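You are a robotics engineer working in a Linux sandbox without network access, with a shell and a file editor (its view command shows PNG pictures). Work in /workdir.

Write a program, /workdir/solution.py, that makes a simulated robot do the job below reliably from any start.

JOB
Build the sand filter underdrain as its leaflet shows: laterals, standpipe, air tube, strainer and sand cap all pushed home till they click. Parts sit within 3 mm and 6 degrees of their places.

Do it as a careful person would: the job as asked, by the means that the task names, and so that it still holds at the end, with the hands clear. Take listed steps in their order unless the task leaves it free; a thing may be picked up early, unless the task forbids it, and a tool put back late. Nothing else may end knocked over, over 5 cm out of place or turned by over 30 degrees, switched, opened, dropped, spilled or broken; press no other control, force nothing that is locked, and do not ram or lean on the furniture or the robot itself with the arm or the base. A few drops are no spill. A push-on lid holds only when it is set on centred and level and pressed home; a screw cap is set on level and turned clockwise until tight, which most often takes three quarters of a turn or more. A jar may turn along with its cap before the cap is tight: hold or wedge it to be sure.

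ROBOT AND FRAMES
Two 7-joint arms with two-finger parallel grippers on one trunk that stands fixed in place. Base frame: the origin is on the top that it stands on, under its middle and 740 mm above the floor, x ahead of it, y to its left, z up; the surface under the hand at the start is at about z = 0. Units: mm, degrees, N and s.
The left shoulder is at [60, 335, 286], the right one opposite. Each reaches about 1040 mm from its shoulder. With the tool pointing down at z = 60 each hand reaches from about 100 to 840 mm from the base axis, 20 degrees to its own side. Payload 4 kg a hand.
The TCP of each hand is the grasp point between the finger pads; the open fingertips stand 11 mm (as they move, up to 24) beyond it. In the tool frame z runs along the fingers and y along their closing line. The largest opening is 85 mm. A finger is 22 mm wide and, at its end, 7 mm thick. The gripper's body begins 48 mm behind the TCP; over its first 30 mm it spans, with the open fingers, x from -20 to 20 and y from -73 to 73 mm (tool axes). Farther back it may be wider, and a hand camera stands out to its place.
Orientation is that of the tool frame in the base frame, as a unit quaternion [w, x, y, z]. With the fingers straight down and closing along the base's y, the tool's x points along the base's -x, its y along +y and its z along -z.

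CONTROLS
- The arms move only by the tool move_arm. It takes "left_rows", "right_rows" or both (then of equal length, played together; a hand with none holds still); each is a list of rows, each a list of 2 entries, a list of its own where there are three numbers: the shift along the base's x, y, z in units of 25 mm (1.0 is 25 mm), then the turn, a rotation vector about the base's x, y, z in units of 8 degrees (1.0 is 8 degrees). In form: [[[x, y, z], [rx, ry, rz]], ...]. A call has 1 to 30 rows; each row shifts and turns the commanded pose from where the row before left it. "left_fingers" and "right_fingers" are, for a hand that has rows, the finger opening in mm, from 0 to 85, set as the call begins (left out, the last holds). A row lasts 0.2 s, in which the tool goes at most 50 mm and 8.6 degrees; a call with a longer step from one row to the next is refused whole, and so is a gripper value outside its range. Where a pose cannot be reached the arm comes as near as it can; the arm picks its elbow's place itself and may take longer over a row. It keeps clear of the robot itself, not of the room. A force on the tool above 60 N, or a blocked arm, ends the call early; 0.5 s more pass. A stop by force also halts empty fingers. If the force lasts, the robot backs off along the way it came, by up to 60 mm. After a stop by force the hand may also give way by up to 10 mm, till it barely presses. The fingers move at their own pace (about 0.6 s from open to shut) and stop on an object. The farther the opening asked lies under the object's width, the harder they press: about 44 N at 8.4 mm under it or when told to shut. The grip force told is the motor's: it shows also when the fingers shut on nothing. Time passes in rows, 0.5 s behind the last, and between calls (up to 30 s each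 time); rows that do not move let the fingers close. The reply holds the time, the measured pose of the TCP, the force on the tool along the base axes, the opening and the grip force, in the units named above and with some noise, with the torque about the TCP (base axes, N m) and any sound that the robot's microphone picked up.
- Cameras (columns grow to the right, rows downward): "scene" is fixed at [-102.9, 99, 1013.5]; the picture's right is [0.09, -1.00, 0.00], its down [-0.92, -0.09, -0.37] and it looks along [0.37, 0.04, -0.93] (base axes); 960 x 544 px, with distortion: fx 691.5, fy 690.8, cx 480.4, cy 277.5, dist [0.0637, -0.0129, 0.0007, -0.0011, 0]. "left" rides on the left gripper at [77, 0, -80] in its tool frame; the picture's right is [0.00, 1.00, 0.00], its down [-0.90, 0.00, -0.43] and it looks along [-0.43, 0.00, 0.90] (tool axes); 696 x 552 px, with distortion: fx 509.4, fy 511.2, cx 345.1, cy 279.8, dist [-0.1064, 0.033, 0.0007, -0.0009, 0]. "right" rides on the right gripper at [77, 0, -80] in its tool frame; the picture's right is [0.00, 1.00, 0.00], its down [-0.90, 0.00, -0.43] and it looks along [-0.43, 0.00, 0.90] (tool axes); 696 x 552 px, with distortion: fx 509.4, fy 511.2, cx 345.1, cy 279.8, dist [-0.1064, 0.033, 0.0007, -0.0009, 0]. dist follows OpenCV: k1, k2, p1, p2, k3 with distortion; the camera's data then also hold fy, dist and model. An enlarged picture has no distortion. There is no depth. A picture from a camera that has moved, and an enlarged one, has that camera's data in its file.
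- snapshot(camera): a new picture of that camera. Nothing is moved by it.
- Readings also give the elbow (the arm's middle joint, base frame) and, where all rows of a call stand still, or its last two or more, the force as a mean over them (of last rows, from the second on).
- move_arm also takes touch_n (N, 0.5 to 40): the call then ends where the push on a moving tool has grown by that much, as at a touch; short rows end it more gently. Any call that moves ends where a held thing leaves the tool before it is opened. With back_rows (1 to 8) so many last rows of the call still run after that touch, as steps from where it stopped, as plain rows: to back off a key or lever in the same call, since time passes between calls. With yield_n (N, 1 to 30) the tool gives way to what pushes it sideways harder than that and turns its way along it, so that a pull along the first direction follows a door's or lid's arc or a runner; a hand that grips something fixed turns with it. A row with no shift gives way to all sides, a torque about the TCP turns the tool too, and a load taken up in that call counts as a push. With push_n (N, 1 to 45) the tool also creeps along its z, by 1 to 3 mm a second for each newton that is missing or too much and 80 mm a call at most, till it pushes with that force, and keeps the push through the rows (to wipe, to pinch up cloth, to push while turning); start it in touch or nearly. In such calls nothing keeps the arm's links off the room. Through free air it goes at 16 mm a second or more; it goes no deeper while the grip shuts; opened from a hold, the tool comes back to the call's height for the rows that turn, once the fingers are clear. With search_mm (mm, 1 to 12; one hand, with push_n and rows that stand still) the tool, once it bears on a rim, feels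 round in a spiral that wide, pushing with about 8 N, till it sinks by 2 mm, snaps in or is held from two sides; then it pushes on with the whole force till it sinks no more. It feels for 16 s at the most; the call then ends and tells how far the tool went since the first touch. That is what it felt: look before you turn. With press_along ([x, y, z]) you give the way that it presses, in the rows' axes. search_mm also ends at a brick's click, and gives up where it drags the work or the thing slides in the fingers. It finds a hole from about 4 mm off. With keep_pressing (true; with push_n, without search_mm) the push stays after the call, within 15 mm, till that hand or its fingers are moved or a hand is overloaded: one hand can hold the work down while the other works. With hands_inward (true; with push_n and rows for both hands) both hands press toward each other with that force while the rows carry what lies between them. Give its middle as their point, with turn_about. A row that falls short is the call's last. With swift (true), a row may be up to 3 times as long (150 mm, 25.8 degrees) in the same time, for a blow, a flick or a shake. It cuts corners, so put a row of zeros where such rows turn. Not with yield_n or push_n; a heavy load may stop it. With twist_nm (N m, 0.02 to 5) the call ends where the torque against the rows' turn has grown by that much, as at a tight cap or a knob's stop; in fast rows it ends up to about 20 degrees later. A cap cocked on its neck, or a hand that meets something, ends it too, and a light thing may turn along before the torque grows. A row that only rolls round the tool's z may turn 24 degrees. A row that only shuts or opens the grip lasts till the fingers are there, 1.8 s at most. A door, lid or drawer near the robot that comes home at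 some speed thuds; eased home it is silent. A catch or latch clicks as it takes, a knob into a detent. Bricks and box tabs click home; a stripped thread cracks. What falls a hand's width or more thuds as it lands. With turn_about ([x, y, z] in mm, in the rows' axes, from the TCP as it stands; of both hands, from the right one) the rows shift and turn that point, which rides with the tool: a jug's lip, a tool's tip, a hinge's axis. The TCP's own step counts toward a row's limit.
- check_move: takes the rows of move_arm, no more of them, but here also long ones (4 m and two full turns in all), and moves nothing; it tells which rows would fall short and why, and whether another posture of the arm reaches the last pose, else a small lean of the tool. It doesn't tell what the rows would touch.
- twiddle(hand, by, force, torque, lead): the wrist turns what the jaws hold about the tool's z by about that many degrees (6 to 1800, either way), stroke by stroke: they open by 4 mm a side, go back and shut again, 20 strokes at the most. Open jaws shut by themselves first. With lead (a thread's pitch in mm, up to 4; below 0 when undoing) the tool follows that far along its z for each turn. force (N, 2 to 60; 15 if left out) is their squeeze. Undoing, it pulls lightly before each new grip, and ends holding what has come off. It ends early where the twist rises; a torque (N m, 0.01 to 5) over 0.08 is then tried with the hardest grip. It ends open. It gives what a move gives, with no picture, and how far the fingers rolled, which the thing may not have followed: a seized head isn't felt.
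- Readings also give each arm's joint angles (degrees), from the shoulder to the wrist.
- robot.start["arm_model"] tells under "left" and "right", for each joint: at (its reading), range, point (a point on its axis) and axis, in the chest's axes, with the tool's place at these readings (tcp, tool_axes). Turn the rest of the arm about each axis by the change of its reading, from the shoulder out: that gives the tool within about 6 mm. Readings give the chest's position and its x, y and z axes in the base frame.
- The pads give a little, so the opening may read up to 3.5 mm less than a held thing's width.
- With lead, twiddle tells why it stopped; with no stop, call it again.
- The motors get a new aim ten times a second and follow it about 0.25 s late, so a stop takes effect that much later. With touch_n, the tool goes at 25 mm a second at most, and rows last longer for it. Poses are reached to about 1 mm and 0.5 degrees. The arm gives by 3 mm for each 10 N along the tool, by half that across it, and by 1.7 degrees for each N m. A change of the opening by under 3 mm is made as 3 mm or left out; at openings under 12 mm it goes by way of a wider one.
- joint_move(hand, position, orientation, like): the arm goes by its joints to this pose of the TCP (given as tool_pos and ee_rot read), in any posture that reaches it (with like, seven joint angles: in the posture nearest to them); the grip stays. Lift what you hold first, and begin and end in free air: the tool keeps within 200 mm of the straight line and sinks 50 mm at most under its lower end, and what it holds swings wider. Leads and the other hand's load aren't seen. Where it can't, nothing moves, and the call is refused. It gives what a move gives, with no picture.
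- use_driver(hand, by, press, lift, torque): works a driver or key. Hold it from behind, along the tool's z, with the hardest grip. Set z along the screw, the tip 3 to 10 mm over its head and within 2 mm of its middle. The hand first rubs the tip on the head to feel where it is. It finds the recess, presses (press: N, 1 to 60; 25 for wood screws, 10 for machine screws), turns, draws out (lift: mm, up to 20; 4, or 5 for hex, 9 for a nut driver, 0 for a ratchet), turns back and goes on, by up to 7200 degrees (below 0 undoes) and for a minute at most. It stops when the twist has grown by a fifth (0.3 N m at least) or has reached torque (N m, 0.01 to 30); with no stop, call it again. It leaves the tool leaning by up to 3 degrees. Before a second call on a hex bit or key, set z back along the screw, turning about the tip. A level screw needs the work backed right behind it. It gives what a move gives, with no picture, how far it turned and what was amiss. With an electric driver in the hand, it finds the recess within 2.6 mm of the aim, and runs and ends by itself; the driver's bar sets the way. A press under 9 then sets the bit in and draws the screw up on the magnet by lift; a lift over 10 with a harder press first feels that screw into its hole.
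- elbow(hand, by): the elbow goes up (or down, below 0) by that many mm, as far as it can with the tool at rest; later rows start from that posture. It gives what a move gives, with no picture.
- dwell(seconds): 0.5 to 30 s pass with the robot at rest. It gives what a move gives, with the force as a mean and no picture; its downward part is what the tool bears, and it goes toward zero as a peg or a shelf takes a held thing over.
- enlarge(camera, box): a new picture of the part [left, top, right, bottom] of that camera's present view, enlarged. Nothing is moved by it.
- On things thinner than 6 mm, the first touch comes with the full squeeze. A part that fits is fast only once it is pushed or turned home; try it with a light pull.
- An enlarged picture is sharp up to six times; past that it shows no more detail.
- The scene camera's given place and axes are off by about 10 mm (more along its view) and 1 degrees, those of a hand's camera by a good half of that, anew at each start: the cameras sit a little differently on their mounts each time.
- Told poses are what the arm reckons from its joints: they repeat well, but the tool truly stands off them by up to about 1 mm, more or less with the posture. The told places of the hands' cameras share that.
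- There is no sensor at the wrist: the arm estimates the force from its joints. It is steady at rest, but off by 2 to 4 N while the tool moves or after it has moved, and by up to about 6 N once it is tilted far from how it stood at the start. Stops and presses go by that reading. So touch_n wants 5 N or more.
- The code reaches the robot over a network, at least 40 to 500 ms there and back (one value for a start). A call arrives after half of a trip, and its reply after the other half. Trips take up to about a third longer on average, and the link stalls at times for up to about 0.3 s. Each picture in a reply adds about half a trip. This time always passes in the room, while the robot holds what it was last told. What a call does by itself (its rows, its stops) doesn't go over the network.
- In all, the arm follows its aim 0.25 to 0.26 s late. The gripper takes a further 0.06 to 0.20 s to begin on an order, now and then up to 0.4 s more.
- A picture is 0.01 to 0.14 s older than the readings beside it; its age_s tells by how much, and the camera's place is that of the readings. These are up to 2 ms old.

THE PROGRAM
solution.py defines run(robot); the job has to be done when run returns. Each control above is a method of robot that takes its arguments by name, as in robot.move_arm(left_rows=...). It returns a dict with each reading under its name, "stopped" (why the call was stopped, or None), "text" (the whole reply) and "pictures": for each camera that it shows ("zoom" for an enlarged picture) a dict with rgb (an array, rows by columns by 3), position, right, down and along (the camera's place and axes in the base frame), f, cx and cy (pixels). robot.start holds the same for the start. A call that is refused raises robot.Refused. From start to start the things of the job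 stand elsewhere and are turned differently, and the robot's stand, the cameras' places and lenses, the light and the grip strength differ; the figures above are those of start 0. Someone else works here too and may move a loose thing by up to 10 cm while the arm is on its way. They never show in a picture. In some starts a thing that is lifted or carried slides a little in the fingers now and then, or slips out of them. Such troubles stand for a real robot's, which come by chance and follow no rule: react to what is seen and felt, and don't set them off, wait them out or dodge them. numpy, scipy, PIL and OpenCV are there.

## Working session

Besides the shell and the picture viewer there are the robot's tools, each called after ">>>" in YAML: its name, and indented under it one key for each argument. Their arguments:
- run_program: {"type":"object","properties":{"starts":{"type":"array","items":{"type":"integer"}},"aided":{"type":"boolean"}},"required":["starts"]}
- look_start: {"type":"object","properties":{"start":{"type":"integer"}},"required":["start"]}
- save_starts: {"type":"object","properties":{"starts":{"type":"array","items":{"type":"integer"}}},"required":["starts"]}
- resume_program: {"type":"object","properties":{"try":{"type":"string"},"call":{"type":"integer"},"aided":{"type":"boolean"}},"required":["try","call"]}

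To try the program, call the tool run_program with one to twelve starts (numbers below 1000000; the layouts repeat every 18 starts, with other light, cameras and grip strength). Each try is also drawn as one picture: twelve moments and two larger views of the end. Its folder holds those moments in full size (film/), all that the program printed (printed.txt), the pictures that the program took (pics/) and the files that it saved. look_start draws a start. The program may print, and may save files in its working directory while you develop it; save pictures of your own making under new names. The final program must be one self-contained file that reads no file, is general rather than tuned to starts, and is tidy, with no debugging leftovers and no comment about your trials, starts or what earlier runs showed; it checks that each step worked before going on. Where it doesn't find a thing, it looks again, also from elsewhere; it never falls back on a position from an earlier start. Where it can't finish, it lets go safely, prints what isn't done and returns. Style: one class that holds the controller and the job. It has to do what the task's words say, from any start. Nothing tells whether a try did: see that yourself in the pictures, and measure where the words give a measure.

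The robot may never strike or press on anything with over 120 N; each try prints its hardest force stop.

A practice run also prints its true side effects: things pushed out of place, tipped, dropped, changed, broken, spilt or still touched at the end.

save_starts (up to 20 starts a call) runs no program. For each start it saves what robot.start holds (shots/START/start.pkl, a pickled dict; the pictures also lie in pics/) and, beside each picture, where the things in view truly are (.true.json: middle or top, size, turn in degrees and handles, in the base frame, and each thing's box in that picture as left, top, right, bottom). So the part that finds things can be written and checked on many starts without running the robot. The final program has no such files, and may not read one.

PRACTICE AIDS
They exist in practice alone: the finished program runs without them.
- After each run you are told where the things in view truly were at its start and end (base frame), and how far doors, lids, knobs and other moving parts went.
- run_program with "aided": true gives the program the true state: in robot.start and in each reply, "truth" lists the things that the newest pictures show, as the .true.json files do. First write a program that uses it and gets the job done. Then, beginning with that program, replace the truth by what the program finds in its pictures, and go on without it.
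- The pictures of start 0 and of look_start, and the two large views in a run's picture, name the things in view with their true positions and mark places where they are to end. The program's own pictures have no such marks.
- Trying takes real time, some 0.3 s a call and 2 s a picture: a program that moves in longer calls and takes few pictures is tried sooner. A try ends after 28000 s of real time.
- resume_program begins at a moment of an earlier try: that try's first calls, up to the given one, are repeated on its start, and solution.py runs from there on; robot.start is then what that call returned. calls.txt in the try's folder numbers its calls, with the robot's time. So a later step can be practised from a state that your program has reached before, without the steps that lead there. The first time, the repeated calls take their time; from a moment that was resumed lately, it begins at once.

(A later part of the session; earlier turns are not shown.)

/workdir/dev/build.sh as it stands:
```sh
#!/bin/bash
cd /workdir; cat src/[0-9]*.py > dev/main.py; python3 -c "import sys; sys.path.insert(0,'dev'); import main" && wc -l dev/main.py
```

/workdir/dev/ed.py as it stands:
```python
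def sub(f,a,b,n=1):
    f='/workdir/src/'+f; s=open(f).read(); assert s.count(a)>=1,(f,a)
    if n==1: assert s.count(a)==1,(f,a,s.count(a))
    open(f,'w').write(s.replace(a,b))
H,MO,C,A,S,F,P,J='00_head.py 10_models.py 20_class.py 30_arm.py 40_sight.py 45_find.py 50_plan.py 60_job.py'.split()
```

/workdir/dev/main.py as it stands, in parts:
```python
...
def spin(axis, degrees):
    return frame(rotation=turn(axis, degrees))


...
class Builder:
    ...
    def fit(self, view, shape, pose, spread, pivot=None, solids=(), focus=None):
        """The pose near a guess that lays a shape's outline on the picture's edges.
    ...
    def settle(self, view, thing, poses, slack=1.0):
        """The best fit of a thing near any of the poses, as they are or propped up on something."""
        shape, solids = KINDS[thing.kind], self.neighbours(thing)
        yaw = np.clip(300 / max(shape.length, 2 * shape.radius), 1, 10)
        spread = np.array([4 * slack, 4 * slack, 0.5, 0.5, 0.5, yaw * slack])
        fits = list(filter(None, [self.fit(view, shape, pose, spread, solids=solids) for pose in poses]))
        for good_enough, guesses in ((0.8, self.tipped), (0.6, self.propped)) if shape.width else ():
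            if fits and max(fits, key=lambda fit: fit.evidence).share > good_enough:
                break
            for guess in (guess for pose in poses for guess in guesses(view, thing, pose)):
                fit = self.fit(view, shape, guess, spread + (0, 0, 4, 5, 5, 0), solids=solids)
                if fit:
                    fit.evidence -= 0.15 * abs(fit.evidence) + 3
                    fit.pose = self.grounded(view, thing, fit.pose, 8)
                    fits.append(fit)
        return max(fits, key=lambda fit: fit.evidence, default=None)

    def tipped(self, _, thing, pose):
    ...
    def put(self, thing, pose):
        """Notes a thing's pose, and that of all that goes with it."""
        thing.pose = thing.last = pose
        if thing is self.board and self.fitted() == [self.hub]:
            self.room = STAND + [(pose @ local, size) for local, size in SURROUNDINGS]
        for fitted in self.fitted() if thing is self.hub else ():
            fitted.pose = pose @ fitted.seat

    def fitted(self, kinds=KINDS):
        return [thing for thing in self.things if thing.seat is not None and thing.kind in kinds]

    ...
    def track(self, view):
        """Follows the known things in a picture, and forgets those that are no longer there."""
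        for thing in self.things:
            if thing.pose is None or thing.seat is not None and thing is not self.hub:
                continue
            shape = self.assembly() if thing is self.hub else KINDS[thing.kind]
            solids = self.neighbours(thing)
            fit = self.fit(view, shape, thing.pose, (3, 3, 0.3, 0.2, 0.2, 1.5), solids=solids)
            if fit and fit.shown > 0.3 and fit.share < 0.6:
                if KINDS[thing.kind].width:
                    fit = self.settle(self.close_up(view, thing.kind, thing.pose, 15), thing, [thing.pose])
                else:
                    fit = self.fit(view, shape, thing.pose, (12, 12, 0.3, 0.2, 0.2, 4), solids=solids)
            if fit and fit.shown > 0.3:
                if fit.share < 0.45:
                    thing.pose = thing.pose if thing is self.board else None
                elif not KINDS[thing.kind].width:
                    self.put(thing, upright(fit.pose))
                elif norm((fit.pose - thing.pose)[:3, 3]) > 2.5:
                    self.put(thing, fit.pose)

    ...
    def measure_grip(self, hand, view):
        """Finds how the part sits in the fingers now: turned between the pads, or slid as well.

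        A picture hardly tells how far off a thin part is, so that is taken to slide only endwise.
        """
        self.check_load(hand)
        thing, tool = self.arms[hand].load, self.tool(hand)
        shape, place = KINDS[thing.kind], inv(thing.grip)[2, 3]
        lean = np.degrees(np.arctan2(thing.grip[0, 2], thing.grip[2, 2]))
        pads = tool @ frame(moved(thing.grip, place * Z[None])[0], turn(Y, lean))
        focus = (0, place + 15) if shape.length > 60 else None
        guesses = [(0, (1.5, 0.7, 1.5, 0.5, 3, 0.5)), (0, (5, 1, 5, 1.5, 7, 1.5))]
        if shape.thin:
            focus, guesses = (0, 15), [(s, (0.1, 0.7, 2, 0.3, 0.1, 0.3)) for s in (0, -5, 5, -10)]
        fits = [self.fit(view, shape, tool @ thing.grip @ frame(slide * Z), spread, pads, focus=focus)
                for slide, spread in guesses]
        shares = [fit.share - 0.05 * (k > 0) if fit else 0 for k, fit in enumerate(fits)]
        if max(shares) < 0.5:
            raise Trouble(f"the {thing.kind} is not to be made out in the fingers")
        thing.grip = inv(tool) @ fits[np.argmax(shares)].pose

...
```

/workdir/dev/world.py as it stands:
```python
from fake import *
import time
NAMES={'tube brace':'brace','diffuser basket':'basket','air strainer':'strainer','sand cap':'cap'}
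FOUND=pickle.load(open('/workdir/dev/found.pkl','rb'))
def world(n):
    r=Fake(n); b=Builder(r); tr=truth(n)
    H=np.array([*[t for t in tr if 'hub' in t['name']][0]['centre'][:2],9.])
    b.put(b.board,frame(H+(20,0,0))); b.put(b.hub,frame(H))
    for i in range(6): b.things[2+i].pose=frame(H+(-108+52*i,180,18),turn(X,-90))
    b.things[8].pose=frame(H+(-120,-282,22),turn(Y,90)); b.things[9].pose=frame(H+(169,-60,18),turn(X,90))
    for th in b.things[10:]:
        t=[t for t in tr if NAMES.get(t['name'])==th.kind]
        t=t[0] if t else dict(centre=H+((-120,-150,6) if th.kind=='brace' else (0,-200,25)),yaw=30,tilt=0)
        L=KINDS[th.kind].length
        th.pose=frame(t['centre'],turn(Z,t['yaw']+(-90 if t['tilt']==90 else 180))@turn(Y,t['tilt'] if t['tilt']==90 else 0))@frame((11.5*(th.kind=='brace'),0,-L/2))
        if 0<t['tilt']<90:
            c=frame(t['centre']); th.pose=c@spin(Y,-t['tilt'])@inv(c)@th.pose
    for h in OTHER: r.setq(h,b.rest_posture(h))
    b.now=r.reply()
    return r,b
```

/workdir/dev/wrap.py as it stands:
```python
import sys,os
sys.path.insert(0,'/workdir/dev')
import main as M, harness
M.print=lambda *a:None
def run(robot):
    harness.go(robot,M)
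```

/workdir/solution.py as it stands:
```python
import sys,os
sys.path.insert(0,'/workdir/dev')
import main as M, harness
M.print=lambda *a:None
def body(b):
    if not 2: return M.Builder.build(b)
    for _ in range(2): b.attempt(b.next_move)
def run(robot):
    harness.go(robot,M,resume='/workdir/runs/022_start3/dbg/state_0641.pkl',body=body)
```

```bash
cd /workdir/dev; python3 - <<'E'
from ed import *
sub(F,'self.fitted() == [self.hub]','len(self.fitted()) == 1')
sub(F,'''                    fit = self.fit(view, shape, thing.pose, (12, 12, 0.3, 0.2, 0.2, 4), solids=solids)
''','''                    fit = self.surest(self.fit(view, shape, thing.pose @ spin(Z, yaw), (size, size, 0.3, 0.2, 0.2, 3),
                                               solids=solids) for yaw in (0, -7, 7) for size in (3, 12))
''')
sub(F,'''        fits = list(filter(None, [self.fit(view, shape, pose, spread, solids=solids) for pose in poses]))
''','''        best = self.surest(self.fit(view, shape, pose, spread, solids=solids) for pose in poses)
''')
sub(F,'''            if fits and max(fits, key=lambda fit: fit.evidence).share > good_enough:''','''            if best and best.share > good_enough:''')
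sub(F,'''                    fits.append(fit)
        return max(fits, key=lambda fit: fit.evidence, default=None)
''','''                    best = self.surest([best, fit])
        return best

    @staticmethod
    def surest(fits):
        return max(filter(None, fits), key=lambda fit: fit.evidence, default=None)
''')
sub(J,'if max(shares) < 0.5:','if max(shares) < 0.45:')
E
cd ..; bash dev/build.sh; cd dev; (python3 p2.py 0 0 1 2 3 4 5 6 7 8 > /tmp/d1.txt 2>&1 &  python3 p2.py 0 9 10 11 12 13 14 15 16 17 > /tmp/d2.txt 2>&1; wait); cat /tmp/d1.txt /tmp/d2.txt | cut -c1-520
```

```text
1631 dev/main.py
0 sim 719 cpu 41 brace:r50/23>P[-100 -170] strai:r45/-19>P[ 80 130] cap:r70/-3>P[-80 130] later:l45/100>90(65) later:l45/138>30(54) later:l45/132>270(54) later:l35/153>210(51) later:l35/164>330(48) later:l-0/234>150(46) stand:r35/92(50) air t:r35/161(40) brace:r50/103(52) baske:r90/60(99) strai:r90/51(99) cap:r90/55(99)
1 sim 775 cpu 59 brace:r90/30>P[  80 -170] baske:r50/-55>P[-100 -170] strai:r45/-10>P[ 80 130] cap:r70/-5>P[-80 130] later:l45/108>90(60) later:l55/201>210(55) later:l35/130>30(50) later:l45/159>270(56) later:l35/172>330(41) later:r-15/205>150(49)WEAK p:r55>150(50) stand:r35/104(52) air t:r35/155(42) brace:r50/115(55) baske:r50/58(52) strai:r90/48(99) cap:r90/55(99)
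2 sim 775 cpu 37 baske:r50/-5>P[  80 -130] later:l45/133>30(57) later:r-15/223>150(52)WEAK p:r10>150(47) later:l45/145>90(54) later:l45/151>270(54) later:l25/169>330(43) later:l35/149>210(51) stand:r35/97(50) air t:r35/186(37) brace:l90/37>P[-100 -170] brace:l50/90(54) baske:l50/61(60) strai:r35/170(48) cap:r70/71(88)
3 sim 724 cpu 24 strai:r15/16>P[  80 -203] later:l45/109>90(60) later:l55/198>210(55) later:l35/130>30(50) later:l35/163>270(46) later:l35/172>330(41) later:r-15/205>150(49)WEAK p:r55>150(50) stand:r35/104(52) air t:r35/154(42) brace:l50/135(54) baske:r50/54(52) strai:l45/132(53) cap:l70/69(99)
4 sim 855 cpu 56 brace:r75/29>P[-100 -170] baske:r90/-30>P[  80 -190] strai:r-0/39>P[-93 130] cap:r45/43>P[ 80 130] later:l45/120>30(55) later:l45/151>90(58) later:l45/153>270(56) later:l35/167>330(44) later:l25/164>210(51) later:r-15/218>150(49)WEAK p:l45>150(57) stand:r35/94(54) air t:r35/172(39) brace:r50/102(54) baske:r50/61(51) strai:r45/103(51) cap:r90/55(99)
5 sim 795 cpu 45 baske:r50/-31>P[  80 -190] strai:r-0/25>P[ 93 130] cap:l70/-17>P[ -80 -150] later:l25/145>30(53) later:r-15/223>150(52)WEAK p:r10>150(47) later:l45/145>90(54) later:l45/149>270(54) later:l35/159>330(44) later:l35/149>210(51) stand:r35/97(50) air t:r35/186(37) brace:l50/110(61) baske:r50/61(53) strai:r45/88(52) cap:r70/76(87)
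6 sim 837 cpu 42 brace:l50/14>P[-100 -170] later:l45/123>90(60) later:r-15/205>150(49)WEAK p:r55>150(50) later:l35/114>30(50) later:l35/143>210(51) later:l45/151>270(56) later:l35/163>330(41) stand:r35/94(52) air t:r35/154(42) brace:l50/98(54) baske:l-15/10>P[ -12 -292] baske:r50/79(52) strai:l45/91(53) cap:r70/69(87)
7 sim 865 cpu 60 baske:r50/-39>P[  80 -190] strai:r-15/47>P[147 -21] cap:r70/9>P[ 80 130] later:l45/120>30(55) later:l45/152>90(58) later:l45/153>270(56) later:l35/167>330(44) later:l25/164>210(51) later:r-15/218>150(49)WEAK p:l45>150(57) stand:r35/94(54) air t:r35/172(39) brace:l90/56>P[-100 -170] brace:l50/95(51) baske:r50/64(51) strai:r45/107(51) cap:r90/55(99)
8 sim 819 cpu 40 brace:l50/36>P[  80 -170] strai:r45/32>P[ 80 130] cap:r70/11>P[-80 130] later:l45/119>30(55) later:l45/152>90(58) later:l45/155>270(55) later:l35/159>330(44) later:r-15/210>150(49)WEAK p:l45>150(57) later:l-0/230>210(91)WEAK p:l10>210(42) stand:r35/94(54) air t:r35/172(39) brace:r50/103(56) baske:r50/52(51) strai:r90/48(99) cap:r90/58(99)
9 sim 881 cpu 65 brace:l50/27>P[-100 -190] baske:l50/-29>P[  80 -190] strai:r30/46>P[-93 130] cap:r70/12>P[ 80 130] later:l45/119>30(55) later:l45/151>90(58) later:l45/153>270(56) later:l35/167>330(44) later:l25/164>210(51) later:r-15/218>150(49)WEAK p:l45>150(57) stand:r35/94(54) air t:r35/172(39) brace:l50/99(58) baske:r70/65(89) strai:r45/103(51) cap:r90/55(99)
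10 sim 794 cpu 42 brace:r50/32>P[-80 130] baske:r50/-59>P[-100 -170] later:l45/100>90(65) later:l45/138>30(54) later:l45/132>270(54) later:l35/154>210(51) later:l35/150>330(48) later:l-0/234>150(46) stand:r35/92(50) air t:r35/159(40) brace:r50/89(56) baske:r50/54(53) strai:r-30/39>P[  13 -250] strai:l45/96(55) cap:r70/67(85)
11 sim 774 cpu 50 baske:r50/-40>P[  80 -190] cap:r70/5>P[-80 130] later:l45/108>90(60) later:l55/197>210(55) later:l35/130>30(50) later:l45/160>270(56) later:l35/172>330(41) later:r-15/205>150(49)WEAK p:r55>150(50) stand:r35/104(52) air t:r35/154(43) brace:r50/93(60) baske:l50/62(60) strai:l-0/27>P[ 151 -184] strai:l45/77(53) cap:r90/65(99)
12 sim 843 cpu 56 brace:r50/20>P[  80 -170] baske:r50/6>P[ 80 130] strai:r45/37>P[ -80 -190] later:l25/131>30(51) later:l55/179>270(56) later:l35/186>330(44) later:l25/178>210(51) later:r-15/207>90(59)WEAK p:l45>90(64) later:r-15/218>150(49)WEAK p:l45>150(57) stand:r35/94(54) air t:r35/172(39) brace:r50/101(54) baske:r90/50(99) strai:r55/74(55) cap:r70/77(86)
13 sim 850 cpu 55 baske:r90/-34>P[  80 -190] strai:r15/25>P[-93 130] later:l45/120>30(55) later:l45/151>90(58) later:l45/153>270(56) later:l35/167>330(44) later:l25/164>210(51) later:r-15/218>150(49)WEAK p:l45>150(57) stand:r35/94(54) air t:r35/172(39) brace:l75/49>P[-100 -150] brace:r50/97(54) baske:r50/62(51) strai:r45/103(51) cap:r70/74(89)
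14 sim 872 cpu 52 brace:l90/35>P[-100 -170] strai:r45/8>P[ 80 130] cap:r70/-28>P[  80 -150] later:l45/119>30(55) later:l45/151>90(58) later:l45/152>270(55) later:l35/159>330(44) later:l25/164>210(51) later:r-15/218>150(49)WEAK p:l45>150(57) stand:r35/94(54) air t:r35/172(39) brace:r50/92(54) baske:r-15/43>P[ -78 -158] baske:l50/133(55) strai:r90/56(99) cap:r70/65(86)
15 sim 732 cpu 31 brace:r75/49>P[-80 130] later:l45/108>90(60) later:l55/198>210(55) later:l35/130>30(50) later:l45/159>270(56) later:l35/172>330(41) later:r-15/205>150(49)WEAK p:r55>150(50) stand:r35/104(52) air t:l10/228(30) brace:r50/87(60) baske:l50/61(60) strai:l45/98(53) cap:l70/69(99)
16 sim 944 cpu 62 brace:l50/21>P[ 100 -170] baske:l50/-0>P[ 80 130] cap:r70/11>P[-80 130] later:l25/130>30(51) later:l55/179>270(56) later:l35/186>330(44) later:l25/178>210(51) later:r-15/207>90(59)WEAK p:l45>90(64) later:r-15/218>150(49)WEAK p:l45>150(57) stand:r35/94(54) air t:r35/172(39) brace:l50/87(51) baske:r50/54(51) strai:l-15/26>P[ -11 -256] strai:l45/88(51) cap:r70/67(86)
17 sim 727 cpu 26 brace:r60/46>P[-80 130] later:l45/108>90(60) later:l55/197>210(55) later:l35/130>30(50) later:l45/159>270(56) later:l35/172>330(41) later:r-15/205>150(49)WEAK p:r55>150(50) stand:r35/104(52) air t:r35/155(42) brace:r50/88(60) baske:l50/63(60) strai:l35/149(46) cap:l55/71(60)
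```

```bash
cd /workdir; cat src/[0-9]*.py > solution.py
```

```text
(no output)
```

>>> run_program:
  starts: [207]

```text
start 207: the program ran to its end; ended at 1786 s after 955 calls; force stops 0; side effects: none; picture: runs/028_start207/film.png
truly, at the start (base frame, mm): tube brace middle [391.0, -4.0, 15.0], turned 20.0 degrees; diffuser basket middle [156.0, 19.0, 34.0], turned -25.0 degrees; slotted lateral middle [162.0, 352.0, 27.0], turned 0.0 degrees; slotted lateral middle [214.0, 352.0, 27.0], turned 0.0 degrees; slotted lateral middle [266.0, 352.0, 27.0], turned 0.0 degrees; slotted lateral middle [318.0, 352.0, 27.0], turned 0.0 degrees; slotted lateral middle [370.0, 352.0, 27.0], turned 0.0 degrees; slotted lateral middle [422.0, 352.0, 27.0], turned 0.0 degrees; grey standpipe middle [270.0, -172.0, 31.0], turned -90.0 degrees; air tube middle [439.0, -66.0, 27.0], turned 180.0 degrees; air strainer middle [403.0, 214.0, 17.0], turned -103.0 degrees; sand cap middle [259.0, -9.0, 18.0], turned 110.0 degrees; underdrain leaflet middle [569.0, 10.0, 133.0], turned -90.0 degrees; vacuum head leaflet middle [569.0, 440.0, 133.0], turned -90.0 degrees; underdrain hub middle [270.0, 110.0, 44.0], turned -90.0 degrees; underdrain board middle [290.0, 110.0, 14.0], turned -90.0 degrees
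truly, at the end (base frame, mm): tube brace middle [261.0, 114.0, 215.0], turned -92.0 degrees; diffuser basket middle [274.0, 114.0, 246.0], turned -77.0 degrees; slotted lateral middle [276.0, 206.0, 39.0], turned -2.0 degrees; slotted lateral middle [270.0, 22.0, 39.0], turned -2.0 degrees; slotted lateral middle [354.0, 158.0, 39.0], turned 118.0 degrees; slotted lateral middle [352.0, 65.0, 39.0], turned -122.0 degrees; slotted lateral middle [192.0, 70.0, 39.0], turned -62.0 degrees; slotted lateral middle [194.0, 162.0, 39.0], turned 58.0 degrees; grey standpipe middle [273.0, 114.0, 175.0], turned 32.0 degrees; air tube middle [237.0, 115.0, 171.0], turned -31.0 degrees; air strainer middle [237.0, 115.0, 290.0], turned -43.0 degrees; sand cap middle [273.0, 114.0, 289.0], turned 46.0 degrees; kit box leaflet middle [454.0, -410.0, 121.0], turned -90.0 degrees; orange swim shorts middle [310.0, 623.0, 9.0], its own corners (two of the hem, then the upper outer ends) [[372.0, 441.0, 4.0], [386.0, 461.0, 13.0], [464.0, 575.0, 2.0], [464.0, 564.0, 14.0]], the middle of its top edge [468.0, 754.0, 17.0], 33% lying open; vacuum head leaflet middle [569.0, 440.0, 133.0], turned -90.0 degrees; teal swim shirt middle [254.0, -369.0, 11.0], its own corners (two of the hem, then the upper outer ends) [[230.0, -249.0, 13.0], [296.0, -251.0, 9.0], [324.0, -338.0, 9.0], [182.0, -336.0, 11.0]], the middle of its top edge [252.0, -244.0, 8.0], 27% lying open
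The underdrain is built.
```

```bash
cd /workdir; cat runs/028_start207/printed.txt; ls runs | tail -3; cmp solution.py dev/main.py && echo same
```

```text
The underdrain is built.
026_start3
027_start3
028_start207
same
```

View /workdir/runs/028_start207/film.png

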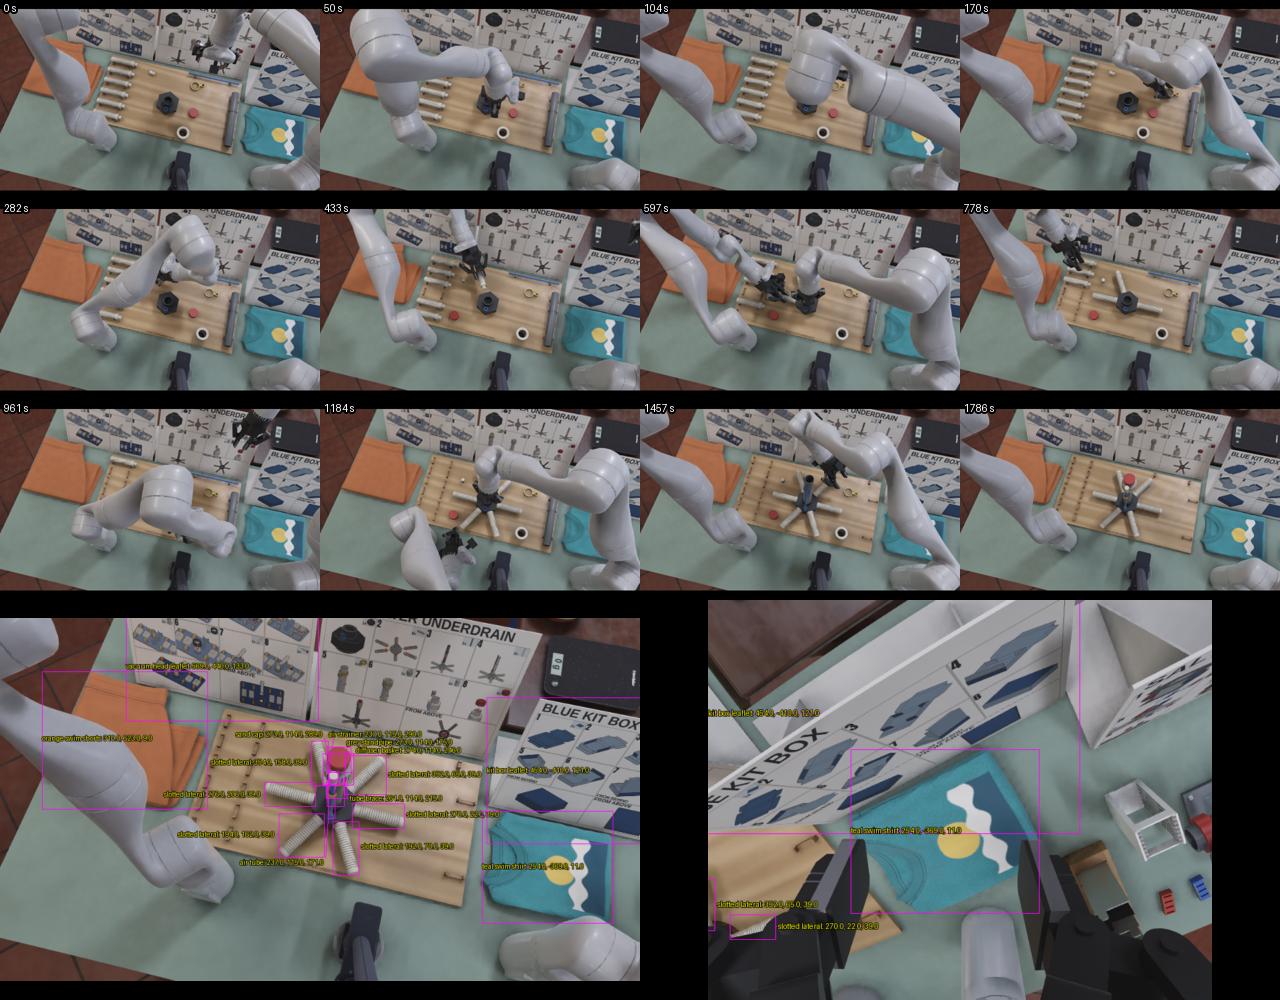

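```bash
cd /workdir; rm -rf src_v3; cp -r src src_v3; cp dev/wrap.py solution.py; cat dev/summ.py
```

```text
import sys,re,glob
for d in sorted(glob.glob(f'/workdir/runs/{sys.argv[1]}_start*'),key=lambda d:int(d.split('start')[-1])):
    out=[]
    for l in open(d+'/log.txt'):
        w=l.split()
        if len(w)<3: continue
        if w[2]=='drive':
            m=re.search(r'drive (.*) (\S+) (left|right) (CLICK|silent) end (\S+)/(\S+) str (\d+)',l); pk=max([0]+[int(x) for x in re.findall(r'/(\d+)\(',l)])
            out.append(f"{m[1][:3]}{m[2] if m[2]!='v' else ''}{'!' if m[4]=='CLICK' else '?'+m[5]+'/'}{pk}")
        elif w[2]=='park': out.append('P:'+w[3][:5])
        elif w[2]=='TROUBLE': out.append(f'\n   [{w[0]} '+' '.join(w[3:]).split(';')[0][:100]+']')
        elif w[2] in('END',): out.append('\n   '+' '.join(w[:]))
        elif 'Error' in w[0]: out.append('\n   '+l.strip()[:150])
    print(d.split('/')[-1],' '.join(out))
```

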